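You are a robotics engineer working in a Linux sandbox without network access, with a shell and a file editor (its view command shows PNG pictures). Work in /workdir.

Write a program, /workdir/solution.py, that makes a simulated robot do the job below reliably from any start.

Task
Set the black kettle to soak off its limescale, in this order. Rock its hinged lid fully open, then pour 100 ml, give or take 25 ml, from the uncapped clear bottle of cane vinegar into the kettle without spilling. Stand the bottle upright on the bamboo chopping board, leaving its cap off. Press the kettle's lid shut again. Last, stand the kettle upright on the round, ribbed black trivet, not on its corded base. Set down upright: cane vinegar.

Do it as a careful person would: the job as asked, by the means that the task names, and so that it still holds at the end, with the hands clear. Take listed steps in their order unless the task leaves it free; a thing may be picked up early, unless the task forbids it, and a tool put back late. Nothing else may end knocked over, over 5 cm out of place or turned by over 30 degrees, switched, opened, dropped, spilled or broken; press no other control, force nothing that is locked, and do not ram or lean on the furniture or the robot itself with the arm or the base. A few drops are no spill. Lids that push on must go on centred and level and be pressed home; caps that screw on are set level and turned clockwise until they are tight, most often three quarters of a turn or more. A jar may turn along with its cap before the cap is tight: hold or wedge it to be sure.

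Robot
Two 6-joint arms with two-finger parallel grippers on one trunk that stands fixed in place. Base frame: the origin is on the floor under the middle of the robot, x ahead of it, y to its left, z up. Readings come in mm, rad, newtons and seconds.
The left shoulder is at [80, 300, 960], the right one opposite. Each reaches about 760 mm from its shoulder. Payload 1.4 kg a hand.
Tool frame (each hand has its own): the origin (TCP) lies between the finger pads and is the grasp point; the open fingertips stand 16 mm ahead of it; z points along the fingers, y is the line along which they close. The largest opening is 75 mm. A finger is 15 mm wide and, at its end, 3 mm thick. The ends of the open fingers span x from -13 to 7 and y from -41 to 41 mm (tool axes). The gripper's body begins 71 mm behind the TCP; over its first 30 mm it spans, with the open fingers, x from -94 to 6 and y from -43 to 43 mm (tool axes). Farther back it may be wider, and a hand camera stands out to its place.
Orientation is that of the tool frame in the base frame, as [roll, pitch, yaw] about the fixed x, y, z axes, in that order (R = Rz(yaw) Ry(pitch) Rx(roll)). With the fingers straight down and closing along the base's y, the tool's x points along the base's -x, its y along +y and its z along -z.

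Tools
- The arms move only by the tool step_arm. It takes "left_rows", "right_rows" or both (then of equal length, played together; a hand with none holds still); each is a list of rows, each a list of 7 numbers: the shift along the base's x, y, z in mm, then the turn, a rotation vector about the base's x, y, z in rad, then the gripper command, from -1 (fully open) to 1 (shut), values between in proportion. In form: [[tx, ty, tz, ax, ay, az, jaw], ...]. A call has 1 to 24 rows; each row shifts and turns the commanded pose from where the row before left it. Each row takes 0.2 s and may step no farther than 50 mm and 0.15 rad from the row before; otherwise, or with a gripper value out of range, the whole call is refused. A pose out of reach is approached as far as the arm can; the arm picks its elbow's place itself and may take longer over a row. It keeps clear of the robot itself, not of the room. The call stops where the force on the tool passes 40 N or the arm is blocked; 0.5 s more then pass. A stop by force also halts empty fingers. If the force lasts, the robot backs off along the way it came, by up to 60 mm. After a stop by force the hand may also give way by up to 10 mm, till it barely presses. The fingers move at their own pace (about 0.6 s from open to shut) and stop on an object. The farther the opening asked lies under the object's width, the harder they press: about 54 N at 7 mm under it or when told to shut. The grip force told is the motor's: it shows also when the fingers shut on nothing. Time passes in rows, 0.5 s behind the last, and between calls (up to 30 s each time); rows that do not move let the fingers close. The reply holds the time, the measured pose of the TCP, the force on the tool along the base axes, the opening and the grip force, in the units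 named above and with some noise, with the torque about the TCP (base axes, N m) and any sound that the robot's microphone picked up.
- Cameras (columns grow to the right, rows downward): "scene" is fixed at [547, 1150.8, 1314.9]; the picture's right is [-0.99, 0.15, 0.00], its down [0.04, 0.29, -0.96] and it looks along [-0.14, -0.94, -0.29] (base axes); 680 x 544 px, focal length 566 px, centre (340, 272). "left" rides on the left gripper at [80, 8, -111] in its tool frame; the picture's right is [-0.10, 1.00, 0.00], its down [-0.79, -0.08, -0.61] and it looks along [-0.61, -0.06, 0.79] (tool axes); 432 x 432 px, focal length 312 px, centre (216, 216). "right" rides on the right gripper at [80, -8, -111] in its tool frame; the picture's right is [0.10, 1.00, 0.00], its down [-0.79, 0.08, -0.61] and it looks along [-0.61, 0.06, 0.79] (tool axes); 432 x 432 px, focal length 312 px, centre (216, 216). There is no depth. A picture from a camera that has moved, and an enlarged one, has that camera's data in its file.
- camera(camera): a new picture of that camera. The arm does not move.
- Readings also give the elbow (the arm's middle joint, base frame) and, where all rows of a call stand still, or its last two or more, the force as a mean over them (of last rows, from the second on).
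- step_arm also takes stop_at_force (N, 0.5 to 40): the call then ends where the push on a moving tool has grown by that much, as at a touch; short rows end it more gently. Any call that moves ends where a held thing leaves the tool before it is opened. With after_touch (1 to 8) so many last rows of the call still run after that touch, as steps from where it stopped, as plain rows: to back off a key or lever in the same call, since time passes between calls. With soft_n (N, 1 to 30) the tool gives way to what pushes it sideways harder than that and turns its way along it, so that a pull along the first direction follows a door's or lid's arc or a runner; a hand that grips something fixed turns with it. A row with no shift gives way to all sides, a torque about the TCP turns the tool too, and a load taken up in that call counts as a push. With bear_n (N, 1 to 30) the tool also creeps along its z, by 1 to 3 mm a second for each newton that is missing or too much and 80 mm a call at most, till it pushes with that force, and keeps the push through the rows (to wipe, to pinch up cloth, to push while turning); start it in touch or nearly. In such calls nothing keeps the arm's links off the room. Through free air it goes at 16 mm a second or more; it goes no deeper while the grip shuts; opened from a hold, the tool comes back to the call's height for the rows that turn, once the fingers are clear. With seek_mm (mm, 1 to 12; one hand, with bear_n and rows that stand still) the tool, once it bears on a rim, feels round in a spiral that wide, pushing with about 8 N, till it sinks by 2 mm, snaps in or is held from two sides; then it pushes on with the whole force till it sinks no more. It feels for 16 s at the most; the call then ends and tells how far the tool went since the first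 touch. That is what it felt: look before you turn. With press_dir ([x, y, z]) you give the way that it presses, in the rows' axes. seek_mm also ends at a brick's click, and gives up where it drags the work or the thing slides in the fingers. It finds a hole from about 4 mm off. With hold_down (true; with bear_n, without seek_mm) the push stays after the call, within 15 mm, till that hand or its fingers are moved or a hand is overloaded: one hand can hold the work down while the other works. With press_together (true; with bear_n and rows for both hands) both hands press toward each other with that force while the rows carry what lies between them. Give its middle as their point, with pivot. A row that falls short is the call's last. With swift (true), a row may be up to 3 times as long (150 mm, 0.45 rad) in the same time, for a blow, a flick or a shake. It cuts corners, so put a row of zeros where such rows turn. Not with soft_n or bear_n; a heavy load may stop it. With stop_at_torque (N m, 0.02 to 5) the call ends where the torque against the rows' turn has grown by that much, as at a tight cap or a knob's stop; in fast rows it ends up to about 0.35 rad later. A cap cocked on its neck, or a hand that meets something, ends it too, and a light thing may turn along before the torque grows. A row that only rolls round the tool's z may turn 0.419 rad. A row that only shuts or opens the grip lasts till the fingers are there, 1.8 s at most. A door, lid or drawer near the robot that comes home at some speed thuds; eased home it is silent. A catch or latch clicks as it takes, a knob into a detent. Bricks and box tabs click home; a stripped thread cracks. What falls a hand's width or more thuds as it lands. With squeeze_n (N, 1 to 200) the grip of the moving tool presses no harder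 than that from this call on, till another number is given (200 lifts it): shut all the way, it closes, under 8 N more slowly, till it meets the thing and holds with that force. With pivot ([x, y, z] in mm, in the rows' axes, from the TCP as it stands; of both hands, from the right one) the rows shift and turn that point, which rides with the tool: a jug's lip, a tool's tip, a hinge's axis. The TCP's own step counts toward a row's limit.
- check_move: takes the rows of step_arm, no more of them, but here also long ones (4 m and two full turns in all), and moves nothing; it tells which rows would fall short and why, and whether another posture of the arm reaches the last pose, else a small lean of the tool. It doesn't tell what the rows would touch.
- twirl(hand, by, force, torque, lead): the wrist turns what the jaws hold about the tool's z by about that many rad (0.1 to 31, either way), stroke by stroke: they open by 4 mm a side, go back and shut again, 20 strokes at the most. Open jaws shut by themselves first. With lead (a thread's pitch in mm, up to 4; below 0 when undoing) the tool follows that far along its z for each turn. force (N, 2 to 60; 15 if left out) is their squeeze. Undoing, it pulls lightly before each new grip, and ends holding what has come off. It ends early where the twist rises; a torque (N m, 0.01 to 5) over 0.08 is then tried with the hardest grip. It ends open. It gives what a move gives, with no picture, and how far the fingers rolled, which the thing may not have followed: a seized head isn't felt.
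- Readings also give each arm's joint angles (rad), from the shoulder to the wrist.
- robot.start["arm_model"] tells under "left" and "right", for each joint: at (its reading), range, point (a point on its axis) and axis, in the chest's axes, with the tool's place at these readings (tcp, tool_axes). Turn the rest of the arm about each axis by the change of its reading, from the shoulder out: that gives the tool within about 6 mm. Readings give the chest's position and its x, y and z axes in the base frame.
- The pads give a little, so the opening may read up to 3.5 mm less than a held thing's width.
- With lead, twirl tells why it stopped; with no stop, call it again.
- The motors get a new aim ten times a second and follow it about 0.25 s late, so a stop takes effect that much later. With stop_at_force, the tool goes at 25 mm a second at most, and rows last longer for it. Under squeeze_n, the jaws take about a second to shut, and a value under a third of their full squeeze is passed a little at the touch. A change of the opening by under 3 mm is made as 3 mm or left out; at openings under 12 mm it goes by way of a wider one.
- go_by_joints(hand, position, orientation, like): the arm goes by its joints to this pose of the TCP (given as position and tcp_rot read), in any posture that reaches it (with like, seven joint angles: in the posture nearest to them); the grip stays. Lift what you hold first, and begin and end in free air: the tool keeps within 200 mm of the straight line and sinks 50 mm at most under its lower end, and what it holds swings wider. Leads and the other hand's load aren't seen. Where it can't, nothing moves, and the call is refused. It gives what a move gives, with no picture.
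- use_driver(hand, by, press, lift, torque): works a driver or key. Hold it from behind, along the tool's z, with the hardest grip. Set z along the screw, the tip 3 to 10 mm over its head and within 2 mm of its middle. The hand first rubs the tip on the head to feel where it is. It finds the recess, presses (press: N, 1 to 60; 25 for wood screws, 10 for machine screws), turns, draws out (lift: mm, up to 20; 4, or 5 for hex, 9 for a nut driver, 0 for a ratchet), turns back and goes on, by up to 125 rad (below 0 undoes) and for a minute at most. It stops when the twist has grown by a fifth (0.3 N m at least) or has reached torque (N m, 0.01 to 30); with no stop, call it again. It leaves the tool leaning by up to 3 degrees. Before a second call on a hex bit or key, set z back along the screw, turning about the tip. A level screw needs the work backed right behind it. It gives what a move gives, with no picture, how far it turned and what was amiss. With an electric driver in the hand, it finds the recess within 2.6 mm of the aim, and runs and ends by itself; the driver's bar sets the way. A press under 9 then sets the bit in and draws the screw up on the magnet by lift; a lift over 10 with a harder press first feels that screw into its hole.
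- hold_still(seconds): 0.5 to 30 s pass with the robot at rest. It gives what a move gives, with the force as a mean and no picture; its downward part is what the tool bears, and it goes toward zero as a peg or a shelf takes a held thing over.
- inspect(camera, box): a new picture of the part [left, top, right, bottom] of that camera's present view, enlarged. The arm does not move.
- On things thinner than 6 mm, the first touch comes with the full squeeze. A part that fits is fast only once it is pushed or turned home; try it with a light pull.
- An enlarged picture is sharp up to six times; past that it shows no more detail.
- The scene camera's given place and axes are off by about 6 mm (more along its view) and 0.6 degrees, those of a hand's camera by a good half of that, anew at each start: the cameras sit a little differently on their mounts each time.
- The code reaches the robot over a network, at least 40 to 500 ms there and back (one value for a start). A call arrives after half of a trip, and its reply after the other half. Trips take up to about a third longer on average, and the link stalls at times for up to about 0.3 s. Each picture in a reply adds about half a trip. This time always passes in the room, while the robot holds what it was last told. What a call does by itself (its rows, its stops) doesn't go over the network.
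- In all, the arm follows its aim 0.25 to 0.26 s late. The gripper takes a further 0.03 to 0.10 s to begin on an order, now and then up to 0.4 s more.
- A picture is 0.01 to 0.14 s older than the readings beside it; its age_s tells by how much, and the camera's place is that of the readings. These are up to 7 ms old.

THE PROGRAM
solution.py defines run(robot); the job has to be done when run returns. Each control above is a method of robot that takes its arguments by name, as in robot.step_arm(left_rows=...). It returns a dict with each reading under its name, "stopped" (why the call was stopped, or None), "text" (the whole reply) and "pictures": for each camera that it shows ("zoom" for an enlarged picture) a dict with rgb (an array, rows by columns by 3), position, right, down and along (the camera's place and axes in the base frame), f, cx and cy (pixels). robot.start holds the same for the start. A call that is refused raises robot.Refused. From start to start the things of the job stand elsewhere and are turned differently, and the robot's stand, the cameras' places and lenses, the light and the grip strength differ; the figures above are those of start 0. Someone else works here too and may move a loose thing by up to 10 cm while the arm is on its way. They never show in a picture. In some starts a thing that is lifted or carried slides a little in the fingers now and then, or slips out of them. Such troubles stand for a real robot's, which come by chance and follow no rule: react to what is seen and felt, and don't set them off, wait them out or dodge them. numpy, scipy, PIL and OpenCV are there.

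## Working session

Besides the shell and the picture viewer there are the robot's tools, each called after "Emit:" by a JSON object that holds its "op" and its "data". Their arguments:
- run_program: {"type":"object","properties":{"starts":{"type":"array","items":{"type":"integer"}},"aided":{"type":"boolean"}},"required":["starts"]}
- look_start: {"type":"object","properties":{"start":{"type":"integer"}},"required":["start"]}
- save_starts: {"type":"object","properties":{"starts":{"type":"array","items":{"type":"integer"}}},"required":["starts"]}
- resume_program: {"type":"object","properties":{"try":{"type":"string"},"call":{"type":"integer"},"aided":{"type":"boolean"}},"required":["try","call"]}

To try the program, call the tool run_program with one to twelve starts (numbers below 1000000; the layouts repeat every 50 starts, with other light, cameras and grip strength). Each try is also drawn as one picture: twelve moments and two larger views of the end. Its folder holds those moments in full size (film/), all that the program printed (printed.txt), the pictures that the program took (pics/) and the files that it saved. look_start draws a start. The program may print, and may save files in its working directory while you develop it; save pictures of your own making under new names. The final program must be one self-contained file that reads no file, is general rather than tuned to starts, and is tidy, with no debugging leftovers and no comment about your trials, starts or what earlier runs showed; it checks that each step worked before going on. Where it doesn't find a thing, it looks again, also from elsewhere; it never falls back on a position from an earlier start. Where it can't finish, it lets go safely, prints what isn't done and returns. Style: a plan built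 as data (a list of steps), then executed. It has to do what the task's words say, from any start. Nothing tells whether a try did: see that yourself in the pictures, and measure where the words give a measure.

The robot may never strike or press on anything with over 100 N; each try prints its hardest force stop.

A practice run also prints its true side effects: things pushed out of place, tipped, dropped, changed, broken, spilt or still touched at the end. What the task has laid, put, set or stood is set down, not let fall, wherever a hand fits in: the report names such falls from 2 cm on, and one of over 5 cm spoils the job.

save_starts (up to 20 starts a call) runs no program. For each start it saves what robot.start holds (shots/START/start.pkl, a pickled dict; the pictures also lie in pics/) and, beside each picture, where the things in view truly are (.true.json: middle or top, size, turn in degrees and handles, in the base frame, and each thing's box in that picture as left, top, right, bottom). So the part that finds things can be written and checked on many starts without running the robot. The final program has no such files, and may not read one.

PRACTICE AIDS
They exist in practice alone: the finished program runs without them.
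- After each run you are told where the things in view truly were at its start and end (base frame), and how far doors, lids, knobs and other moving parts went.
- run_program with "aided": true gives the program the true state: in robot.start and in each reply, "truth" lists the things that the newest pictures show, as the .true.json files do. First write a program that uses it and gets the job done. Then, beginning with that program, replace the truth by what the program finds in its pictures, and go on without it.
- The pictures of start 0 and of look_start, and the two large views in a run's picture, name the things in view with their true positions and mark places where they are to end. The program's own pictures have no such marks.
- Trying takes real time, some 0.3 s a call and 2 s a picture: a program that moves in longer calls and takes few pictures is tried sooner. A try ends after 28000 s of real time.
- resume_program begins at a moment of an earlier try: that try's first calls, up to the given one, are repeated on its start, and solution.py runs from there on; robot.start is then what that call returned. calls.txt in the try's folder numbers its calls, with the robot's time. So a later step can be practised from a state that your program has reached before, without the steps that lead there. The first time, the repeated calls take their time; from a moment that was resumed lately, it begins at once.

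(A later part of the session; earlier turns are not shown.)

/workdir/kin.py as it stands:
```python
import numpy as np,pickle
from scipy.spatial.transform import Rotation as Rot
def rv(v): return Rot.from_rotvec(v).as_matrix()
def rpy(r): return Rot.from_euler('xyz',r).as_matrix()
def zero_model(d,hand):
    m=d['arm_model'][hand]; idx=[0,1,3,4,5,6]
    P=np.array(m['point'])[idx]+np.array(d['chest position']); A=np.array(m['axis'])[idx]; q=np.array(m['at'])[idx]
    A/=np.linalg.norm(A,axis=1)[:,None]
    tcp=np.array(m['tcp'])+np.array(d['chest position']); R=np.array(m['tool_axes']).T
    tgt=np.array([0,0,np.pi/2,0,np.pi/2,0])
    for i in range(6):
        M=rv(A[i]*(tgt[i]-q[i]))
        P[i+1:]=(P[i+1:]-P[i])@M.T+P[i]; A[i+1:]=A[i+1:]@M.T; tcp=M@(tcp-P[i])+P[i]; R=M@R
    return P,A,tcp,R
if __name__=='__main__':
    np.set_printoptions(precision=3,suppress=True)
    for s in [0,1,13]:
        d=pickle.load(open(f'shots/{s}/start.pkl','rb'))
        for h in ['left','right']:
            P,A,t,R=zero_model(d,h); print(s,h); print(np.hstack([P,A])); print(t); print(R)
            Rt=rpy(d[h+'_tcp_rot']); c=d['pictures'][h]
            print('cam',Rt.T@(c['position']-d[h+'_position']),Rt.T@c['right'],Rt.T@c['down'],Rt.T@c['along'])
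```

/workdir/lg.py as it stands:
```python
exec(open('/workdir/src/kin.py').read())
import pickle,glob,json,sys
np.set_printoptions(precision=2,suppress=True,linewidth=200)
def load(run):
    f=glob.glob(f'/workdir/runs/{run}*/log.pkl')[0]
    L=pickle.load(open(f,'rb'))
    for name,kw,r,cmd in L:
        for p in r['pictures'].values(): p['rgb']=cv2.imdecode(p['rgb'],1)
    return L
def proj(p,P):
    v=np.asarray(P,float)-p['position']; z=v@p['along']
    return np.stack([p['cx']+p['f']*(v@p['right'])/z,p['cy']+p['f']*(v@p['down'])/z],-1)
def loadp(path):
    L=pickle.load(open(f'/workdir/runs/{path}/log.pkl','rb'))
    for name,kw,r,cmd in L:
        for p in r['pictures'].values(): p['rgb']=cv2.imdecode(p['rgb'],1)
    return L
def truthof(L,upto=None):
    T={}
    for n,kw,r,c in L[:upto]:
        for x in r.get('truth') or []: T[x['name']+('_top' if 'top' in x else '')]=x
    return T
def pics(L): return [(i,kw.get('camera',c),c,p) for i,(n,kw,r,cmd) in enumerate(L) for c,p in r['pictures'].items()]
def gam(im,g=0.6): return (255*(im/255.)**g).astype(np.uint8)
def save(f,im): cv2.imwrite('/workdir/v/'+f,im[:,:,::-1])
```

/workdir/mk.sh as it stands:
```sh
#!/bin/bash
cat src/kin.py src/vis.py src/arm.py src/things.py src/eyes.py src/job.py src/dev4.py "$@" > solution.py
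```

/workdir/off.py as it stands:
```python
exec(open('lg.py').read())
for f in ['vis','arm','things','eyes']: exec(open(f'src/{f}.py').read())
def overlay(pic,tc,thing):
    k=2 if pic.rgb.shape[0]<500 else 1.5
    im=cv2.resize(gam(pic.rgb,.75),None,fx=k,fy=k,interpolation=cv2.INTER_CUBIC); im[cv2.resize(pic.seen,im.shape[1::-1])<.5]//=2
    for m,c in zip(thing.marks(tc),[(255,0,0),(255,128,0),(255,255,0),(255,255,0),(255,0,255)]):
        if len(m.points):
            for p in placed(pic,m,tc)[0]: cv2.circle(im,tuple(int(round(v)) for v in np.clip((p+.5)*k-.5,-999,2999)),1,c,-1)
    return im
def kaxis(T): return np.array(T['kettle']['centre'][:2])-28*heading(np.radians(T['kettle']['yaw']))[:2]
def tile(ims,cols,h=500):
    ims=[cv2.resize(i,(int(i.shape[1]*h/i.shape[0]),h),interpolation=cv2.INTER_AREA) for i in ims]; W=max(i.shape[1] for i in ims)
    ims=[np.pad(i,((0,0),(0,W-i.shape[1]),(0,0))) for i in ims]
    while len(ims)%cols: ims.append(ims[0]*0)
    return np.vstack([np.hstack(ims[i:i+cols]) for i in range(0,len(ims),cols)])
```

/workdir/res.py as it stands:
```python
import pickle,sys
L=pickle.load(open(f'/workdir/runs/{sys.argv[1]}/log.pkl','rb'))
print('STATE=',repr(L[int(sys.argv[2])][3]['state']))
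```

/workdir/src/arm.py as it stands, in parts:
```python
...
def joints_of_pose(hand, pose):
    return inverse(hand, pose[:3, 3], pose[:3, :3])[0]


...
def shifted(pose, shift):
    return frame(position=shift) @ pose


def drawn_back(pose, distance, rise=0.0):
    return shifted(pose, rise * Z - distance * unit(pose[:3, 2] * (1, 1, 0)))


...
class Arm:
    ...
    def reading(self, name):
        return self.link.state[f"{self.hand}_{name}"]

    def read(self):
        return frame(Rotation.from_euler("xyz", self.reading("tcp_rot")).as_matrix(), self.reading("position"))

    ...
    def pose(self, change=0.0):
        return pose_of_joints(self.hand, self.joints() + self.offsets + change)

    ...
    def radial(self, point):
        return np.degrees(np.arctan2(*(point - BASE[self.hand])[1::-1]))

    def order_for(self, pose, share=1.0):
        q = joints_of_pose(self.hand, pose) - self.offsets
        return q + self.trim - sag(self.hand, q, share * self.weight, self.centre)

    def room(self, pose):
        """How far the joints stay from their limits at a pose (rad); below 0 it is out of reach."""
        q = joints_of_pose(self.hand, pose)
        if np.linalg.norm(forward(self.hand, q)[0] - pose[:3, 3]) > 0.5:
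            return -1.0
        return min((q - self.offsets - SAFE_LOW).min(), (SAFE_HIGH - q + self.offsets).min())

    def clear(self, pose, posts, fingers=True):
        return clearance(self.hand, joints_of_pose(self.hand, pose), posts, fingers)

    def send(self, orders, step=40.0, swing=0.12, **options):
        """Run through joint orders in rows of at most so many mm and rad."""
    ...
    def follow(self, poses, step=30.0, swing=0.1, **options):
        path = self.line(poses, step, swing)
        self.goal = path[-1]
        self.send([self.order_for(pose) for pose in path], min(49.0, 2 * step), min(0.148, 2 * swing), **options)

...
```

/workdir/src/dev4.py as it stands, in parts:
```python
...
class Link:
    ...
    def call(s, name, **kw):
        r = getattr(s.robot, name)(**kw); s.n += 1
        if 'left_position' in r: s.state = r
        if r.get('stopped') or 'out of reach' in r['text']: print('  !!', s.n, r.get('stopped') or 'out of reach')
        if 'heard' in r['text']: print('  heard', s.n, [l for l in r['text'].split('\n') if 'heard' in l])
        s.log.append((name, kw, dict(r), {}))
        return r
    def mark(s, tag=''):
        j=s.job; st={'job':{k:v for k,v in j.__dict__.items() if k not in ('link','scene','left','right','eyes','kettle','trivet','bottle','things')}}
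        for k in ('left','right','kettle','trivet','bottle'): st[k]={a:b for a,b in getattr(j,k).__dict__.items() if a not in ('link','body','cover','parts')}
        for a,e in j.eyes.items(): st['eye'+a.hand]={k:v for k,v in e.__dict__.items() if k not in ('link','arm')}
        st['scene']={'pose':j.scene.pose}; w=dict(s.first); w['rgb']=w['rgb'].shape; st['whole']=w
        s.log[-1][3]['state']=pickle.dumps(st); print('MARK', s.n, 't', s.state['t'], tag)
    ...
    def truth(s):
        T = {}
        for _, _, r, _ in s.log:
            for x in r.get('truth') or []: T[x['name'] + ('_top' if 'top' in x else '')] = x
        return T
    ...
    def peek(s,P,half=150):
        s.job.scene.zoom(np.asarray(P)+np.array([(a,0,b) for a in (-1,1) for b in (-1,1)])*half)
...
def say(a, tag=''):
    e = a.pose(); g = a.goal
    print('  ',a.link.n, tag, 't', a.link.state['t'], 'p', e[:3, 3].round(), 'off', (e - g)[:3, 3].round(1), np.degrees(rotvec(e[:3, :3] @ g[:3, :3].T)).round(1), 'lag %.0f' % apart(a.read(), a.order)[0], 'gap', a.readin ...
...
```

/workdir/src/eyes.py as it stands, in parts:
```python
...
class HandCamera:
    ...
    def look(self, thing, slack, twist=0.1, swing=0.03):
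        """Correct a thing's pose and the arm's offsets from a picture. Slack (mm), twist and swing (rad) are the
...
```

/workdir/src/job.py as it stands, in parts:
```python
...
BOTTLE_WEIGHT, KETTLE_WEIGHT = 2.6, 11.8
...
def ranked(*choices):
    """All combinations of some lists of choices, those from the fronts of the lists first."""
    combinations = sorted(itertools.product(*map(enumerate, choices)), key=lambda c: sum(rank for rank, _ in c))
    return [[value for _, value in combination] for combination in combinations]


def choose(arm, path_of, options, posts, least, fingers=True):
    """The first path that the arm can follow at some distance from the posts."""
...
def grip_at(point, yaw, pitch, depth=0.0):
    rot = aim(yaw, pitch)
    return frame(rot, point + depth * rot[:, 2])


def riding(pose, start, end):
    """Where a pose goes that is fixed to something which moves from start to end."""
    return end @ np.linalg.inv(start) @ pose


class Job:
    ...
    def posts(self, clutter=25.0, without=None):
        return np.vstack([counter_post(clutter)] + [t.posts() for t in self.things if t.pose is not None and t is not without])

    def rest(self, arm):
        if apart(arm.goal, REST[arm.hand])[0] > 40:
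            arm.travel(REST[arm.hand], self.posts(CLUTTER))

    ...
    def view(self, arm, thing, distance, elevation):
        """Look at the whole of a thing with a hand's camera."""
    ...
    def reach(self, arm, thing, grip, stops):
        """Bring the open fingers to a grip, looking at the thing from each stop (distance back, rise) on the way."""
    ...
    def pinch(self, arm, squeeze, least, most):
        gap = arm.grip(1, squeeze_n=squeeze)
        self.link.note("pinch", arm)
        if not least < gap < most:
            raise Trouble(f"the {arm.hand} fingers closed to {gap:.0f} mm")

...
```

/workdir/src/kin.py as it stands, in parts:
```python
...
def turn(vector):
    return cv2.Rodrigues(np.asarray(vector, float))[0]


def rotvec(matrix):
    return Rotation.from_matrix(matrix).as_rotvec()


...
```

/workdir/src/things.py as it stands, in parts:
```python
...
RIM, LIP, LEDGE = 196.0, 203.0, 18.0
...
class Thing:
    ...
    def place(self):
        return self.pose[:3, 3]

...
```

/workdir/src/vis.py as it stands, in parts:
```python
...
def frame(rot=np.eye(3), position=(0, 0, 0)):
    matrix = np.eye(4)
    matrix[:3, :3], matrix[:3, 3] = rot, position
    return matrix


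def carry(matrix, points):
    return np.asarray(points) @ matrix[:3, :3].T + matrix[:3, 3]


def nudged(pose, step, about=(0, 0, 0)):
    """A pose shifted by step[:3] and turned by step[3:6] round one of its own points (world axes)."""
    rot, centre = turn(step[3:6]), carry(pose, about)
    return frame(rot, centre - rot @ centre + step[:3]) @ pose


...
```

View /workdir/v/a.png

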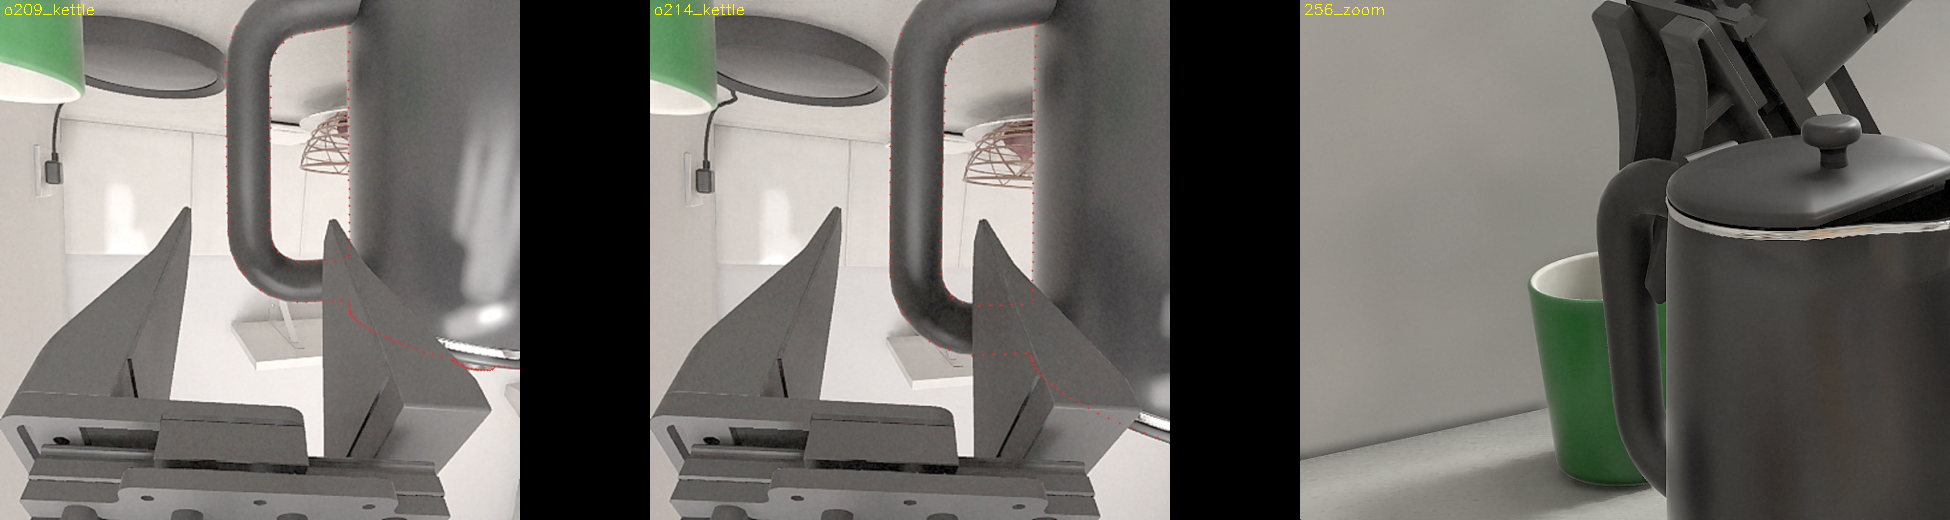

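```bash
cd /workdir && ls runs | tr '\n' ' '; python3 - <<'EOF'
exec(open('lg.py').read())
import os
for f in sorted(glob.glob('runs/*/log.pkl')):
    try: L=pickle.load(open(f,'rb'))
    except Exception as e: continue
    if not any('blocked' in str(r.get('stopped')) for _,_,r,_ in L): continue
    print(f)
    cmd=np.array(L[0][2]['right_position'],float); t0=L[0][2]['t']
    for i,(n,kw,r,c) in enumerate(L):
        if 'right_position' not in r: continue
        rows=kw.get('right_rows')
        if rows: cmd=cmd+np.sum(rows,0)[:3]
        lag=np.linalg.norm(cmd-r['right_position'])
        if lag>55 or r.get('stopped'):
            print('  ',i,n,len(rows) if rows else '',{k:v for k,v in kw.items() if 'rows' not in k},'last',np.round(rows[-1][:3]) if rows else '','lag',(cmd-r['right_position']).round(),round(lag),'dt %.1f'%(r['t']-t0),r['right_force'],(r.get('stopped') or '')[:45])
        if r.get('stopped'): cmd=np.array(r['right_position'],float)
        t0=r['t']
EOF
```

```text
002_start1 003_start0 004_start0 005_start1 005_start10 005_start2 005_start3 005_start8 005_start9 006_start0 007_start0 008_start0 009_start0 010_start0 011_start0 012_start0 013_start0 014_start0 015_start0 016_start0 017_start0 018_start0 019_start0 020_start0 021_start12 021_start13 021_start14 021_start16 021_start19 021_start4 021_start7 021_start8 022_start1 runs/009_start0/log.pkl
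   21 step_arm  {} last  lag [2. 2. 2.] 3 dt 2.4 [-0.4, -0.9, 0.5] stopped in row 3 (left hand): the arm was blo
   45 step_arm  {} last  lag [ 0. -0. -0.] 0 dt 2.4 [-0.2, 0.0, 0.0] stopped in row 3 (left hand): the arm was blo
   68 step_arm 4 {} last [2. 0. 8.] lag [29.  2. 74.] 79 dt 2.2 [-4.2, -1.8, -13.2] 
   70 step_arm 4 {} last [2. 0. 9.] lag [30.  0. 89.] 94 dt 2.2 [-7.4, -0.8, -14.4] 
   72 step_arm 2 {} last [ 1. -1.  7.] lag [ 44.  -2. 124.] 132 dt 2.1 [0.1, 0.7, -2.0] stopped in row 2 (right hand): the arm was bl
   87 step_arm 2 {} last [ 35. -13. -17.] lag [ 20. -14. -52.] 58 dt 1.3 [1.3, -0.2, 0.9] stopped in row 2 (right hand): the force on t
   96 step_arm 3 {} last [ 1. -1.  9.] lag [ 11. -14.  58.] 61 dt 1.8 [-1.9, -3.0, -12.9] 
   98 step_arm 2 {} last [ 0. -3.  5.] lag [  9. -17.  65.] 68 dt 1.7 [1.2, 0.1, -10.6] 
   100 step_arm 1 {} last [-2. -4.  7.] lag [  8. -19.  66.] 69 dt 1.6 [1.7, 0.7, -9.0] 
   103 hold_still  {'seconds': 6} last  lag [  8. -18.  64.] 67 dt 7.8 [1.2, 0.5, -11.2] 
runs/010_start0/log.pkl
   7 step_arm 4 {} last [ 0. 10.  0.] lag [28.  2. 64.] 70 dt 2.6 [-1.0, -1.0, -9.7] stopped in row 4 (right hand): the arm was bl
runs/011_start0/log.pkl
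   16 step_arm 4 {} last [0. 0. 0.] lag [15. -5. 45.] 47 dt 2.1 [-2.0, -0.8, -8.3] stopped in row 4 (right hand): the arm was bl
runs/012_start0/log.pkl
   6 step_arm 8 {} last [1. 0. 2.] lag [22. -7. 97.] 99 dt 2.9 [-0.7, -0.2, -9.3] stopped in row 8 (right hand): the arm was bl
   8 step_arm 8 {} last [1. 0. 2.] lag [ 8. -6. 50.] 51 dt 2.9 [-1.9, -0.4, -1.3] stopped in row 8 (right hand): the arm was bl
runs/013_start0/log.pkl
   8 step_arm 4 {'stop_at_torque': 5} last [0. 2. 0.] lag [16. -4. 66.] 68 dt 2.1 [-0.1, -0.5, -7.2] stopped in row 4 (right hand): the arm was bl
   11 step_arm 4 {'stop_at_force': 40} last [ 0. -2.  0.] lag [11. -9. 91.] 92 dt 2.1 [-0.7, 0.7, -8.8] stopped in row 4 (right hand): the arm was bl
   14 step_arm 4 {'soft_n': 30} last [ 0. -2.  0.] lag [10. -8. 94.] 95 dt 2.1 [1.4, 0.3, -8.5] stopped in row 4 (right hand): the arm was bl
   19 go_by_joints  {'hand': 'right', 'position': [482.3, -118.6, 1225.2], 'orientation': [3.007, 1.063, -2.777]} last  lag [  4. -26.  51.] 57 dt 1.2 [-9.1, -3.2, -19.1] 
   20 hold_still  {'seconds': 1} last  lag [  4. -26.  50.] 57 dt 1.8 [-5.0, -2.2, -15.6] 
   21 step_arm 3 {} last [0. 0. 0.] lag [  4. -26.  50.] 57 dt 1.4 [-4.5, -1.2, -15.1] 
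runs/015_start0/log.pkl
   16 step_arm 12 {} last [ 0. -3. -7.] lag [  -6.  -53. -110.] 122 dt 3.8 [1.9, 0.3, 0.3] stopped in row 12 (right hand): the arm was b
   17 step_arm 11 {} last [-1. -2. -6.] lag [ -5. -14. -66.] 67 dt 3.0 [5.4, 2.8, 4.0] 
   19 hold_still  {'seconds': 2} last  lag [ -4. -13. -66.] 67 dt 3.2 [5.6, 3.3, 3.9] 
   20 step_arm 10 {} last [-0. -2. -8.] lag [ -14.  -21. -128.] 131 dt 3.4 [0.0, 0.6, 0.2] stopped in row 10 (right hand): the arm was b
   21 step_arm 9 {} last [-1. -1. -7.] lag [ -5.  -8. -60.] 61 dt 2.6 [8.0, 1.1, 4.1] 
   23 hold_still  {'seconds': 2} last  lag [ -5.  -8. -60.] 61 dt 3.3 [8.2, 1.0, 4.4] 
   24 step_arm 8 {} last [-0. -1. -8.] lag [ -10.  -24. -117.] 120 dt 3.0 [0.6, 0.5, 0.2] stopped in row 8 (right hand): the arm was bl
   25 step_arm 8 {} last [-1. -2. -7.] lag [ -3. -13. -54.] 56 dt 2.4 [5.4, 1.9, 5.2] 
   30 hold_still  {'seconds': 2} last  lag [ -3. -13. -54.] 56 dt 4.6 [4.3, 1.8, 4.8] 
   31 step_arm 7 {} last [-0. -2. -8.] lag [  -9.  -31. -104.] 109 dt 2.8 [0.1, 0.1, -0.5] stopped in row 7 (right hand): the arm was bl
   38 step_arm 6 {} last [-1. -2. -7.] lag [-10. -33. -92.] 98 dt 2.6 [1.3, 0.2, 0.5] stopped in row 6 (right hand): the arm was bl
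   45 step_arm 6 {} last [-1. -3. -7.] lag [ -8. -34. -82.] 90 dt 2.5 [-0.1, 0.8, 0.9] stopped in row 6 (right hand): the arm was bl
   52 step_arm 5 {} last [-1. -3. -7.] lag [ -7. -28. -70.] 76 dt 1.8 [4.9, 4.6, 4.7] 
   53 step_arm 5 {} last [-1. -2. -6.] lag [ -14.  -43. -104.] 113 dt 2.3 [1.4, 0.9, 0.9] stopped in row 5 (right hand): the arm was bl
   60 step_arm 4 {} last [-1. -3. -7.] lag [ -7. -15. -55.] 58 dt 1.7 [9.2, -0.4, 4.2] 
   65 hold_still  {'seconds': 2} last  lag [ -7. -15. -55.] 57 dt 4.6 [7.2, 0.8, 4.6] 
   66 step_arm 4 {} last [-0. -1. -6.] lag [-10. -26. -79.] 84 dt 2.1 [1.1, 0.1, 2.9] stopped in row 4 (right hand): the arm was bl
   74 step_arm 3 {} last [-1. -2. -6.] lag [ -5. -19. -58.] 61 dt 1.5 [3.2, 4.0, 3.5] 
   79 hold_still  {'seconds': 2} last  lag [ -5. -19. -58.] 61 dt 4.6 [2.6, 2.8, 3.8] 
   80 step_arm 2 {} last [-1. -3. -7.] lag [ -7. -25. -70.] 75 dt 1.2 [1.9, 3.3, 6.7] 
   81 step_arm 2 {} last [-1. -3. -6.] lag [ -9. -30. -81.] 87 dt 1.2 [-0.1, 6.1, 6.6] 
   86 hold_still  {'seconds': 2} last  lag [ -9. -30. -81.] 87 dt 4.7 [0.5, 5.0, 6.6] 
   87 step_arm 2 {} last [-1. -3. -4.] lag [-12. -40. -91.] 100 dt 1.7 [0.8, 1.3, 2.5] stopped in row 2 (right hand): the arm was bl
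   94 step_arm 7 {} last [-1.  0. -5.] lag [ -4.  -5. -61.] 61 dt 2.2 [4.5, 1.9, 3.8] 
   95 step_arm 7 {} last [-1.  2. -6.] lag [ -14.   14. -121.] 123 dt 2.7 [0.7, 0.0, 2.5] stopped in row 7 (right hand): the arm was bl
runs/022_start1/log.pkl
   221 step_arm 17 {} last [ 0. 36.  4.] lag [ 17.  26. 134.] 138 dt 4.6 [0.5, 0.5, -6.2] stopped in row 17 (right hand): the arm was b
```

```bash
cd /workdir && python3 - <<'EOF'
exec(open('lg.py').read())
for run in ('013_start0',):
  L=loadp(run)
  for i,(n,kw,r,c) in enumerate(L):
    if 'right_position' not in r: continue
    rows=kw.get('right_rows')
    K=[x for x in r.get('truth') or [] if x['name']=='kettle']
    print(i,n,len(rows) if rows else '',np.round(np.sum(rows,0)[:6],2) if rows else {k:v for k,v in kw.items() if 'rows' not in k},r['t'],r['right_position'],r['right_tcp_rot'],r['right_force'],r['right_finger_gap'],(r.get('stopped') or '')[:20],(K[0]['foot_top_z'],K[0]['tilt']) if K else '')
print(L[19][2]['text'][-700:])
EOF
cat runs/013_start0/printed.txt | cut -c1-200 | tail -32
```

```text
0 start  {} 96.3 [419.9, -155.5, 1055.5] [3.009, 1.061, -2.775] [-6.7, 0.2, -15.2] 22.9  
1 step_arm 1 [ 0.  0. 44.  0.  0.  0.] 97.3 [426.8, -153.1, 1104.1] [3.012, 1.079, -2.77] [-4.2, -0.8, -13.9] 22.9  
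2 step_arm 1 [ 0.  0. 44.  0.  0.  0.] 98.4 [430.9, -152.4, 1148.4] [3.013, 1.075, -2.772] [-3.8, 0.7, -14.9] 22.9  
3 step_arm 1 [ 0.  0. 44.  0.  0.  0.] 99.4 [435.6, -151.2, 1194.5] [3.016, 1.082, -2.766] [-3.2, -0.6, -14.5] 22.9  
4 step_arm 1 [40.  0.  0.  0.  0.  0.] 100.5 [475.7, -151.4, 1186.2] [2.993, 1.061, -2.794] [-1.7, 0.2, -11.9] 22.9  
5 step_arm 4 [0. 8. 0. 0. 0. 0.] 102.1 [474.2, -143.3, 1188.8] [3.012, 1.067, -2.77] [-2.9, -2.1, -13.5] 22.9  
6 step_arm 4 [ 0. -8.  0.  0.  0.  0.] 103.7 [476.4, -148.7, 1189.2] [3.002, 1.066, -2.785] [-1.8, 0.2, -10.4] 22.9  
7 step_arm 4 [0. 8. 0. 0. 0. 0.] 105.3 [474.4, -142.6, 1189.1] [3.011, 1.066, -2.77] [-4.9, -1.7, -15.5] 22.9  
8 step_arm 4 [0. 8. 0. 0. 0. 0.] 107.4 [444.4, -135.2, 1121.4] [2.888, 0.768, -2.88] [-0.1, -0.5, -7.2] 22.9 stopped in row 4 (ri 
9 step_arm 3 [ 17.32 -18.94  88.66   0.01  -0.34  -0.01] 108.9 [481.7, -145.5, 1182.2] [3.014, 1.058, -2.765] [-3.2, -0.2, -14.9] 22.9  
10 step_arm 4 [0. 8. 0. 0. 0. 0.] 110.5 [480.2, -140.4, 1184.5] [3.028, 1.061, -2.752] [-1.3, -0.9, -13.1] 22.9  
11 step_arm 4 [ 0. -8.  0.  0.  0.  0.] 112.6 [451.0, -144.9, 1119.4] [2.878, 0.77, -2.897] [-0.7, 0.7, -8.8] 22.9 stopped in row 4 (ri 
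12 step_arm 3 [11.52 -5.14 93.26  0.02 -0.34 -0.01] 114.0 [483.8, -142.9, 1184.2] [3.0, 1.063, -2.788] [1.0, -0.4, -12.1] 22.9  
13 step_arm 4 [0. 8. 0. 0. 0. 0.] 115.6 [481.5, -136.6, 1185.0] [3.016, 1.061, -2.772] [-5.5, -2.3, -17.8] 22.9  
14 step_arm 4 [ 0. -8.  0.  0.  0.  0.] 117.7 [453.0, -141.6, 1118.6] [2.878, 0.766, -2.904] [1.4, 0.3, -8.5] 22.9 stopped in row 4 (ri 
15 step_arm 3 [10.22 -8.94 92.76  0.01 -0.34  0.  ] 119.2 [483.6, -141.9, 1180.2] [2.997, 1.052, -2.782] [-6.7, -0.1, -18.8] 22.9  
16 step_arm 4 [0. 8. 0. 0. 0. 0.] 120.8 [482.4, -138.9, 1183.0] [3.007, 1.058, -2.777] [-0.3, -0.7, -12.4] 22.9  
17 step_arm 4 [ 0. -8.  0.  0.  0.  0.] 122.5 [483.9, -144.0, 1183.3] [2.997, 1.058, -2.793] [-1.2, -0.1, -14.0] 22.9  
18 step_arm 4 [0. 8. 0. 0. 0. 0.] 124.1 [482.3, -138.6, 1185.2] [3.007, 1.063, -2.777] [-1.8, -1.0, -13.8] 22.9  
19 go_by_joints  {'hand': 'right', 'position': [482.3, -118.6, 1225.2], 'orientation': [3.007, 1.063, -2.777]} 125.3 [459.4, -116.4, 1160.5] [2.895, 0.792, -2.871] [-9.1, -3.2, -19.1] 22.9  
20 hold_still  {'seconds': 1} 127.1 [459.6, -116.5, 1161.0] [2.896, 0.794, -2.871] [-5.0, -2.2, -15.6] 22.9  
21 step_arm 3 [0. 0. 0. 0. 0. 0.] 128.5 [459.7, -116.5, 1161.1] [2.895, 0.796, -2.871] [-4.5, -1.2, -15.1] 22.9  
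osition: [256.2, 293.2, 1211.6]
left_tcp_rot: [3.139, 0.819, 3.129]
left_force: [-0.8, 1.4, -0.6]
left_torque: [0.01, 0.01, -0.04]
left_finger_gap: 48.8
left_grip_force: 0.2
left_joint angles: [0.059, -0.435, 0.0, 1.274, 1.484, 1.607, 0.033]
left_elbow: [-31.2, 304.9, 1199.2]
right_position: [459.4, -116.4, 1160.5]
right_tcp_rot: [2.895, 0.792, -2.871]
right_force: [-9.1, -3.2, -19.1]
right_torque: [0.91, 0.38, 0.09]
right_finger_gap: 22.9
right_grip_force: 53.9
right_joint angles: [0.356, 0.264, 0.0, 0.953, 1.119, 1.386, 0.059]
right_elbow: [143.0, -269.1, 1215.1]
chest position: [0.2, -0.1, 959.9]
chest axes: [[1.0, 0.0, -0.0002], [0.0, 1.0, 0.0001], [0.0002, -0.0001, 1.0]]
stops so far: 5
out fast 100.5 [ 476. -151. 1186.] lag 93 rot 19.8 None []
{'swift': True} 102.1 [ 474. -143. 1189.] lag 91 rot 19.3 None []
{'swift': True} 103.7 [ 476. -149. 1189.] lag 90 rot 19.4 None []
{'swift': True} 105.3 [ 474. -143. 1189.] lag 90 rot 19.4 None []
{'stop_at_torque': 5} 107.4 [ 444. -135. 1121.] lag 0 rot 0.0 stopped in row 4 (right hand): the arm was blocked; the comm []
  recover 108.9 [ 482. -146. 1182.] lag 96 rot 19.8 None []
{'stop_at_force': 40} 110.5 [ 480. -140. 1184.] lag 94 rot 19.5 None []
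{'stop_at_force': 40} 112.6 [ 451. -145. 1119.] lag 0 rot 0.0 stopped in row 4 (right hand): the arm was blocked; the comm []
  recover 114.0 [ 484. -143. 1184.] lag 94 rot 19.6 None []
{'soft_n': 30} 115.6 [ 482. -137. 1185.] lag 94 rot 19.6 None []
{'soft_n': 30} 117.7 [ 453. -142. 1119.] lag 0 rot 0.0 stopped in row 4 (right hand): the arm was blocked; the comm []
  recover 119.2 [ 484. -142. 1180.] lag 99 rot 20.3 None []
{} 120.8 [ 482. -139. 1183.] lag 95 rot 19.8 None []
{} 122.5 [ 484. -144. 1183.] lag 95 rot 19.9 None []
{} 124.1 [ 482. -139. 1185.] lag 93 rot 19.6 None []
[ 482.3 -138.6 1185.2]
gbj 125.3 [ 459. -116. 1160.] lag 125 rot 35.5 None []
hold 127.1 [ 460. -116. 1161.] lag 125 rot 35.4 None []
zero 128.5 [ 460. -116. 1161.] lag 124 rot 35.3 None []
```

```bash
cd /workdir && cat > k1.py <<'EOF'
def main(d,j):
    arm,kettle=j.right,j.kettle
    j.view(arm, kettle, 340, 25)
    target = j.trivet.place() + LEDGE * Z
    HG=np.array([125.0,0,102])
    def path_of(pitch, aside, spin):
        grip = kettle.pose @ grip_at(HG, 90 + aside, pitch, 8)
        end = nudged(kettle.pose, np.r_[target - kettle.place(), 0, 0, np.radians(spin)])
        down = riding(grip, kettle.pose, end)
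        print('   opt',pitch,aside,round(spin),[round(arm.room(p),2) for p in (grip,shifted(grip,130*Z),down,shifted(down,130*Z))],round(arm.clear(grip,j.posts(10,kettle))))
        return [drawn_back(grip, 80, 15), grip, shifted(grip, 130 * Z), shifted(down, 130 * Z), down, drawn_back(down, 80, 15)]
    turning = arm.radial(target) - arm.radial(kettle.place())
    options = ranked((20, 24, 28), (0, -6, 6), turning + np.array([-15, 0, -30, 15]))
    _, grip, _, _, down, _ = choose(arm, path_of, options, j.posts(10, kettle), 15)
    arm.grip(-0.4)
    j.reach(arm, kettle, grip, [(80, 15), (40, 5)])
    say(arm,'at grip'); print(arm.reading('force'))
    j.pinch(arm, 200, 15, 30)
    grip = arm.goal
    arm.weight, arm.centre = KETTLE_WEIGHT, carry(np.linalg.inv(grip) @ kettle.pose, (8, 0, 80))
    d.mark('pinched')
    def st(tag):
        say(arm,tag); print('     F',arm.reading('force'),arm.reading('torque'),d.truth()['kettle'])
    arm.goal=shifted(grip,40*Z)
    arm.send([arm.order_for(grip, s) for s in np.linspace(0.1, 1, 10)] + [arm.order_for(shifted(grip, h * Z)) for h in np.linspace(8, 40, 5)], 49, 0.148,swift=True)
    d.peek(kettle.place()+100*Z,200); st('lifted')
    for k in range(6):
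        arm.send([arm.order_for(arm.goal)]*3,swift=True); st('still')
    d.call('hold_still',seconds=3); d.peek(kettle.place()+100*Z,200); st('held')
    arm.follow([shifted(down,25*Z)],15,swift=True); d.peek(target+100*Z,200); st('over')
    arm.goal=down
    arm.send([arm.order_for(shifted(down, h * Z)) for h in (20, 14, 8)]+[arm.order_for(down, s) for s in (0.95,0.9, 0.83, 0.72, 0.6, 0.45, 0.3, 0.15, 0)],49,.148,swift=True)
    d.peek(target+100*Z,200); st('down')
    kettle.pose = riding(kettle.pose, grip, down)
    arm.weight=0; arm.grip(-0.4); arm.goal, arm.trim = arm.pose(), np.zeros(6)
    arm.follow([drawn_back(arm.goal,30,0),drawn_back(arm.goal,80,15)],15)
    j.eyes[arm].look(kettle, 10.0); j.rest(arm); d.peek(target+100*Z,200); st('end')
EOF
python3 res.py 022_start1 203 > cmd.py && ./mk.sh cmd.py k1.py
```

```text
(no output)
```

Emit:
{"op": "resume_program", "data": {"try": "022_start1", "call": 203, "aided": true}}

```text
start 1: the program ran to its end; ended at 353 s after 19 calls; force stops 0; side effects: kettle is still touched; picture: runs/023_start1/film.png
truly, at the start (base frame, mm): kettle lid middle [520.0, -240.0, 1099.0], turned to -0.0 degrees (shut 0.0, open 82.0); cane vinegar bottle middle [666.0, 137.0, 1001.0], turned 17.0 degrees; kettle middle [535.0, -216.0, 998.0], turned 60.0 degrees; chopping board top [610.0, 470.0, 918.0], turned -90.0 degrees; trivet top [503.0, 23.0, 918.0], turned -1.0 degrees; bottle cap middle [550.0, 190.0, 909.0], turned -90.0 degrees; mug middle [530.0, -460.0, 947.0], turned -150.0 degrees; spotted baking dish middle [550.0, 500.0, 939.0], turned -105.0 degrees; kettle switch middle [630.0, -243.0, 922.0], turned to -0.0 degrees (shut 0.0, open 14.0); trivet middle [503.0, 23.0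, 909.0], turned -1.0 degrees; browned chicken drumstick middle [580.0, 464.0, 947.0], turned -90.0 degrees; browned chicken thigh middle [534.0, 540.0, 946.0], turned -90.0 degrees; bamboo chopping board middle [615.0, 469.0, 914.0], turned -92.0 degrees; crockery cupboard door middle [455.0, 287.0, 510.0], turned to 0.0 degrees (shut 0.0, open 94.0)
truly, at the end (base frame, mm): kettle lid middle [534.0, -228.0, 1105.0], turned to -0.0 degrees (shut 0.0, open 82.0); cane vinegar bottle middle [656.0, 329.0, 1019.0], turned 33.0 degrees; kettle middle [529.0, -255.0, 1004.0], turned -77.0 degrees; chopping board top [610.0, 470.0, 918.0], turned -90.0 degrees; mug middle [530.0, -460.0, 947.0], turned -150.0 degrees; kettle base middle [799.0, -387.0, 911.0], turned 180.0 degrees; red onion middle [804.0, -80.0, 934.0], turned -92.0 degrees; trivet middle [503.0, 23.0, 909.0], turned -1.0 degrees; lime middle [787.0, -33.0, 930.0], turned -92.0 degrees; copper wire basket middle [843.0, -44.0, 950.0], turned -90.0 degrees; red onion middle [876.0, -76.0, 936.0], turned -90.0 degrees; white deep plate middle [843.0, -44.0, 918.0], turned -90.0 degrees; lime middle [809.0, 5.0, 929.0], turned -92.0 degrees
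truly, parts that move: kettle lid turns from 0 (shut) to 82 (open) degrees: -0 at the start, -0 to 82 on the way, -0 at the end; kettle switch turns from 0 (shut) to 14 (open) degrees: -0 at the start, -0 to -0 on the way, -0 at the end; crockery cupboard door turns from 0 (shut) to 94 (open) degrees: 0 at the start, 0 to 0 on the way, 0 at the end
   look 2 kettle share 0.67 x [-0.  -0.7  0.5 -0.5 -0.2  0.  -0.   0.5 -0.1  0.3] err [-4. -5.] tilt 0 yaw 2 lid -1/-0.0
   opt 20 0 11 [np.float64(1.02), np.float64(1.06), np.float64(1.21), np.float64(0.92)] 26
   look 6 kettle share 0.99 x [-0.  -0.  -0.5 -0.1  0.7  0.9 -0.1 -0.3 -0.7  0. ] err [-4.  1.] tilt 0 yaw 1 lid -0/-0.0
   look 10 kettle share 0.99 x [-0.3  0.  -0.1  0.1  0.1  0.5  0.2  0.4 -0.   0. ] err [-5. -1.] tilt 0 yaw -0 lid -0/-0.0
   14 at grip t 346.3 p [ 556. -338.  998.] off [-0.8 -0.  -1.1] [ 0.   0.2 -0.2] lag 7 gap 52.0 ofs [ 0.3  1.  -1.1  2.6 -1.4 -0.3]
[-1.8, -1.0, 0.0]
   15 pinch t 347.3 p [ 558. -338.  999.] off [ 0.5 -0.8 -0.5] [-1.6 -0.2  0.5] lag 5 gap 21.9 ofs [ 0.3  1.  -1.1  2.6 -1.4 -0.3]
      kettle err [-4.  3.] tilt 1 yaw -1 lid -0/-0.0 bottle err [ 3. -3.] tilt 0
MARK 16 t 347.3 pinched
   18 lifted t 351.0 p [ 564. -337. 1035.] off [ 6.4  0.1 -4.3] [ 0.6 -0.4 -0.4] lag 99 gap 21.9 ofs [ 0.3  1.  -1.1  2.6 -1.4 -0.3]
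     F [-1.0, 0.4, -14.9] [-1.21, -0.52, -0.1] {'name': 'kettle', 'centre': [538.0, -247.0, 1033.0], 'size': [219.0, 156.0, 196.0], 'yaw': -76.0, 'tilt': 3, 'foot_top_z': [929.0, 1137.0], 'handles': [[560.0, -338.0, 1043.0]]}
  !! 19 stopped in row 3 (right hand): the arm was blocked; the commanded pose is now the measured one
Traceback (most recent call last):
  File "solution.py", line 1295, in run
    try: main(d, j)
         ~~~~^^^^^^
  File "solution.py", line 1326, in main
    arm.send([arm.order_for(arm.goal)]*3,swift=True); st('still')
    ~~~~~~~~^^^^^^^^^^^^^^^^^^^^^^^^^^^^^^^^^^^^^^^^
  File "solution.py", line 404, in send
    raise Trouble(f"the {self.hand} arm stopped: {reply['stopped'] or 'out of reach'}")
<run_path>.Trouble: the right arm stopped: stopped in row 3 (right hand): the arm was blocked; the commanded pose is now the measured one
```

```bash
cd /workdir && cat > wg.py <<'EOF'
exec(open('off.py').read())
np.set_printoptions(precision=2,suppress=True,linewidth=220)
L=loadp(sys.argv[1])
def rd(r): return frame(Rotation.from_euler('xyz',r['right_tcp_rot']).as_matrix(),r['right_position'])
cmd=rd(L[0][2])
for i,(n,kw,r,c) in enumerate(L):
    if 'right_position' not in r: continue
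    rows=kw.get('right_rows') or []
    for w in rows: cmd=frame(turn(w[3:6])@cmd[:3,:3],cmd[:3,3]+w[:3])
    if r.get('stopped'): cmd=rd(r)
    if int(sys.argv[2])<=i<=int(sys.argv[3]) or (len(sys.argv)>4 and int(sys.argv[4])<=i<=int(sys.argv[5])):
        g=joints_of_pose('right',rd(r))-joints_of_pose('right',cmd)
        print(i,len(rows),r['t'],'dp',(rd(r)-cmd)[:3,3],'give mrad',(g*1000).round(1),'F',r['right_force'],'T',r['right_torque'])
EOF
python3 wg.py 022_start1 66 74 122 149
```

```text
66 7 97.8 dp [ 0.27 -0.51 11.63] give mrad [ -0.4 -12.7  -5.7 -10.1  -2.5   1. ] F [0.6, -0.7, 1.3] T [0.07, -0.07, 0.01]
67 7 99.8 dp [ -0.73  -0.71 -13.87] give mrad [ 0.3 12.5  9.6 12.5 -2.2  0.8] F [0.2, 0.4, -3.4] T [-0.08, 0.04, -0.02]
68 7 101.8 dp [ 0.27 -1.41  9.13] give mrad [ -2.9 -12.1  -1.7  -8.6   1.1   2. ] F [-2.6, -1.4, -1.5] T [0.09, -0.06, -0.01]
69 7 103.8 dp [  0.07  -0.41 -14.47] give mrad [ 0.2 14.5 13.9  1.2 -3.1  0.5] F [0.8, -0.3, -2.9] T [0.02, 0.05, -0.03]
70 7 105.8 dp [ 0.57 -0.01 11.03] give mrad [  0.6 -10.5  -5.9 -12.   -4.4   1.6] F [0.1, -0.6, 1.2] T [0.05, -0.08, 0.02]
71 7 107.8 dp [ -0.03  -0.71 -13.77] give mrad [-0.3 14.3  7.9 11.4 -2.5  0.9] F [-0.4, -0.1, -2.0] T [-0.02, 0.03, 0.0]
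72 7 109.8 dp [ 0.47 -0.31 10.63] give mrad [ -0.2 -10.7  -5.8  -9.8  -2.8   0.5] F [-0.7, 0.1, 1.5] T [0.02, -0.02, -0.06]
73 7 111.8 dp [ -0.23  -0.61 -13.37] give mrad [-0.2 13.1  9.5  9.  -1.7  0.7] F [-0.6, 0.1, -2.5] T [-0.03, 0.01, 0.04]
74 7 113.7 dp [-0.03  0.49 11.53] give mrad [  1.8 -11.1  -8.1  -8.2  -3.7   0.7] F [0.9, -0.6, 0.8] T [0.02, -0.02, 0.03]
122 7 180.5 dp [ -1.25  -2.05 -11.63] give mrad [-0.7  4.4  4.1 31.6 -3.4  0.4] F [-0.4, -1.2, -0.2] T [0.04, -0.04, 0.03]
123 7 182.5 dp [ -1.35  -2.15 -37.23] give mrad [-0.5 30.9 16.7 56.7 -4.3  0.6] F [0.1, 0.0, -4.2] T [-0.04, 0.0, 0.04]
124 7 184.5 dp [ -1.65  -2.45 -11.73] give mrad [-0.1  2.5  5.8 32.8 -6.   0.4] F [-0.6, 0.5, -0.1] T [0.02, -0.03, 0.03]
125 7 186.5 dp [ -2.05  -2.45 -36.93] give mrad [-0.4 27.9 19.  57.3 -3.4  0.2] F [3.5, 2.3, -3.9] T [-0.01, 0.05, 0.04]
126 7 188.5 dp [ -2.65  -2.15 -12.63] give mrad [ 1.2  1.   9.5 32.7 -5.2  0.7] F [-0.3, -0.6, -1.4] T [0.03, -0.07, 0.01]
127 7 190.5 dp [ -2.45  -2.35 -37.03] give mrad [ 1.2 26.4 23.  52.8 -6.9  0.9] F [2.2, 1.3, -3.4] T [0.0, 0.05, 0.01]
128 7 192.4 dp [ -2.75  -2.05 -12.23] give mrad [ 1.6  1.2  5.7 38.3 -5.7  0.2] F [1.0, -0.7, -0.5] T [0.06, 0.01, 0.0]
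129 7 194.5 dp [ -1.75  -2.15 -35.93] give mrad [ 0.5 28.9 13.8 61.5 -6.3  0.8] F [-0.4, -0.8, -4.4] T [0.01, 0.07, -0.03]
130 7 196.4 dp [ -2.75  -2.65 -12.43] give mrad [-0.5  0.   7.9 37.3 -1.7 -0.4] F [0.6, 0.5, -0.3] T [0.02, -0.02, -0.02]
131 7 198.4 dp [ -2.05  -2.15 -36.33] give mrad [-0.6 28.3 16.1 59.8 -1.3 -0.3] F [1.1, 0.8, -4.3] T [-0.03, 0.03, 0.0]
132 7 200.4 dp [ -2.25  -2.05 -12.73] give mrad [ 0.6  3.   5.5 36.8 -3.8 -1.2] F [0.7, -0.2, -0.4] T [0.02, -0.03, 0.02]
133 16 204.2 dp [  3.06  -0.96 -18.72] give mrad [ -0.5  14.8  -5.9  64.6  -6.4 -26. ] F [3.1, 0.9, 0.3] T [-0.14, 0.03, -0.04]
134 24 209.6 dp [  1.42   0.27 -14.68] give mrad [  0.5   2.2  -4.5  70.2  -1.5 -18. ] F [0.3, -0.4, -0.5] T [-0.1, 0.02, 0.05]
135 8 211.8 dp [  1.48   0.11 -12.75] give mrad [ -1.1  -0.2  -6.5  69.6   2.1 -22. ] F [-0.6, -0.4, -1.6] T [-0.07, -0.03, 0.04]
136 9 214.2 dp [  1.71  -0.54 -11.64] give mrad [ -2.5  -1.   -2.8  59.1   1.3 -18.9] F [-0.8, -0.8, -0.7] T [-0.08, 0.04, -0.03]
137 0 221.8 dp [  1.41   0.06 -11.14] give mrad [ -0.3  -1.8  -2.8  58.9  -1.  -16.7] F [-1.0, -0.5, -0.5] T [-0.08, 0.13, 0.0]
139 20 226.6 dp [-2.61 -0.63 -8.16] give mrad [ 2.5 -3.6  9.6 23.3 -5.9  7.5] F [-3.5, -2.1, -2.4] T [0.01, 0.0, 0.05]
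140 5 228.2 dp [-2.18 -2.53 -4.22] give mrad [-1.8 -2.9 -7.9 42.  -1.1  8.4] F [-3.1, -2.0, -2.5] T [0.05, 0.08, -0.07]
141 7 230.2 dp [-1.08 -0.93  0.68] give mrad [ 1.8 -3.6 -6.4 18.9 -7.4  2.5] F [-1.8, -1.0, -0.7] T [0.07, -0.06, 0.03]
142 7 232.2 dp [ -1.68  -1.03 -23.02] give mrad [ 2.6 20.3  4.4 45.3 -8.   1.5] F [0.4, 0.0, -4.5] T [0.02, 0.07, -0.01]
143 7 234.2 dp [-1.18 -0.73  1.98] give mrad [  2.6  -4.2 -10.2  22.4  -8.4   1. ] F [0.3, -0.2, 0.3] T [0.0, -0.06, 0.02]
144 7 236.1 dp [ -1.98  -2.23 -24.82] give mrad [ 0.9 18.2 12.4 41.4 -7.3  1.6] F [0.4, 0.5, -3.4] T [-0.03, 0.05, -0.01]
145 7 238.1 dp [-0.98 -1.13  3.78] give mrad [  0.6  -6.1 -11.5  21.5  -4.5   0.8] F [-1.4, 0.5, -0.5] T [0.08, -0.05, -0.01]
146 7 240.1 dp [ -0.88  -0.73 -23.22] give mrad [ 2.1 22.7  4.9 39.4 -7.6  0.8] F [1.5, 0.7, -1.9] T [-0.02, 0.02, 0.0]
147 7 242.1 dp [-2.18 -0.93  1.08] give mrad [ 2.8 -6.6 -6.4 24.  -6.6  1.2] F [-0.4, -0.5, 0.6] T [-0.02, -0.03, 0.01]
148 7 244.1 dp [ -0.98  -1.03 -20.22] give mrad [ 2.1 19.2  0.7 43.1 -8.7  0.4] F [1.8, 1.4, -3.5] T [0.04, -0.02, -0.06]
149 7 246.1 dp [-1.58 -1.03  1.78] give mrad [ 2.6 -5.8 -8.4 23.1 -8.3  1.4] F [-1.5, -0.1, 0.4] T [0.03, -0.04, 0.0]
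```

```bash
cd /workdir && cat > wg2.py <<'EOF'
exec(open('off.py').read())
np.set_printoptions(precision=2,suppress=True,linewidth=220)
L=loadp('022_start1')
def rd(r): return frame(Rotation.from_euler('xyz',r['right_tcp_rot']).as_matrix(),r['right_position'])
for dp,dr in ((9,9),(1,3),(2,4),(0,2)):
    cmd=rd(L[0][2]); G={}
    for i,(n,kw,r,c) in enumerate(L):
        if 'right_position' not in r: continue
        for w in kw.get('right_rows') or []: cmd=frame(turn(np.round(w[3:6],dr))@cmd[:3,:3],cmd[:3,3]+np.round(w[:3],dp))
        if r.get('stopped'): cmd=rd(r)
        q=np.array(r['right_joint angles'])
        G[i]=np.r_[(joints_of_pose('right',rd(r))-joints_of_pose('right',cmd))*1000,(rd(r)-cmd)[:3,3],rotvec(rd(r)[:3,:3]@cmd[:3,:3].T)*1000]
    print(dp,dr)
    for a,b in ((67,75),(123,133),(142,150)): print('  ',np.mean([G[i] for i in range(a,b)],0).round(1))
# readings against joint angles
for a,b in ((67,75),(123,133),(142,150)):
    D=[]
    for i in range(a,b):
        r=L[i][2]; q=np.array(r['right_joint angles']); m=joints_of_pose('right',rd(r))
        D.append(np.r_[m-q[[0,1,3,4,5,6]]])
    print('ik - joints',np.mean(D,0)*1000,np.std(D,0)*1000)
for i in range(142,150): print(L[i][2]['right_joint angles'],joints_of_pose('right',rd(L[i][2])).round(3).tolist())
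EOF
python3 wg2.py
```

```text
9 9
   [-0.1  1.2  2.4 -0.6 -2.4  1.   0.  -0.5 -1.6 -1.5  2.8 -2.6]
   [  0.3  15.   12.3  46.6  -4.5   0.2  -2.2  -2.3 -24.5 -43.5  59.8  -4.1]
   [  2.    7.2  -1.8  32.5  -7.4   1.1  -1.4  -1.1 -10.3 -22.5  30.7  -5.4]
1 3
   [-3.7  0.9  5.8 -5.7 11.2 -5.5  0.  -0.5 -1.9 -2.7 -0.9  8.5]
   [ -7.8  13.   25.5  27.   27.3 -16.9  -2.4  -2.3 -25.2 -47.8  45.7  22. ]
   [ -4.6   8.2   2.2  30.6  16.  -14.   -1.3  -1.6 -12.3 -32.4  26.7  13.7]
2 4
   [-0.3  1.2  2.   0.2 -1.6  0.9  0.  -0.5 -1.6 -1.6  3.  -2.1]
   [ -0.   14.8  12.4  46.6  -3.7   0.6  -2.2  -2.3 -24.5 -43.   60.   -3.7]
   [  1.8   7.1  -2.2  33.5  -6.8   1.8  -1.5  -1.1 -10.3 -22.   31.6  -5.2]
0 2
   [-46.9  18.2 -89.  165.5  64.3 270.4   1.   -3.3  -6.4 164.3 243.3 -34.1]
   [-38.5   1.6 -76.8 313.1  10.7 341.7  -7.1 -11.2 -39.7 126.9 402.2 -55.9]
   [   2.4  -33.8 -141.2  468.   -92.9  468.2  -18.4   -6.2  -28.7  185.8  533.4 -120.2]
ik - joints [    0.05     0.17    -0.12    -0.23 -1495.94     0.2 ] [0.74 0.36 1.   1.34 2.58 0.44]
ik - joints [    0.11     0.25     0.3     -0.45 -1495.67    -0.23] [0.68 0.62 1.1  0.8  2.85 0.51]
ik - joints [    0.55    -0.2     -0.1     -0.36 -1501.14     0.07] [0.9  0.7  1.17 1.27 1.36 0.39]
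[0.623, 0.204, 0.0, 1.738, -0.126, 1.536, 0.009] [0.624, 0.203, 1.739, -0.126, 0.034, 0.009]
[0.623, 0.178, 0.0, 1.726, -0.15, 1.536, 0.009] [0.624, 0.178, 1.725, -0.149, 0.033, 0.009]
[0.621, 0.201, 0.0, 1.747, -0.129, 1.534, 0.009] [0.622, 0.201, 1.747, -0.13, 0.035, 0.01]
[0.623, 0.178, 0.0, 1.723, -0.15, 1.536, 0.009] [0.622, 0.177, 1.724, -0.15, 0.037, 0.009]
[0.623, 0.206, 0.0, 1.742, -0.134, 1.536, 0.009] [0.623, 0.205, 1.74, -0.132, 0.034, 0.009]
[0.623, 0.176, 0.0, 1.73, -0.148, 1.536, 0.009] [0.624, 0.176, 1.729, -0.148, 0.035, 0.009]
[0.621, 0.202, 0.0, 1.735, -0.126, 1.534, 0.009] [0.623, 0.202, 1.736, -0.128, 0.033, 0.008]
[0.623, 0.176, 0.0, 1.726, -0.147, 1.536, 0.009] [0.624, 0.177, 1.727, -0.149, 0.033, 0.009]
```

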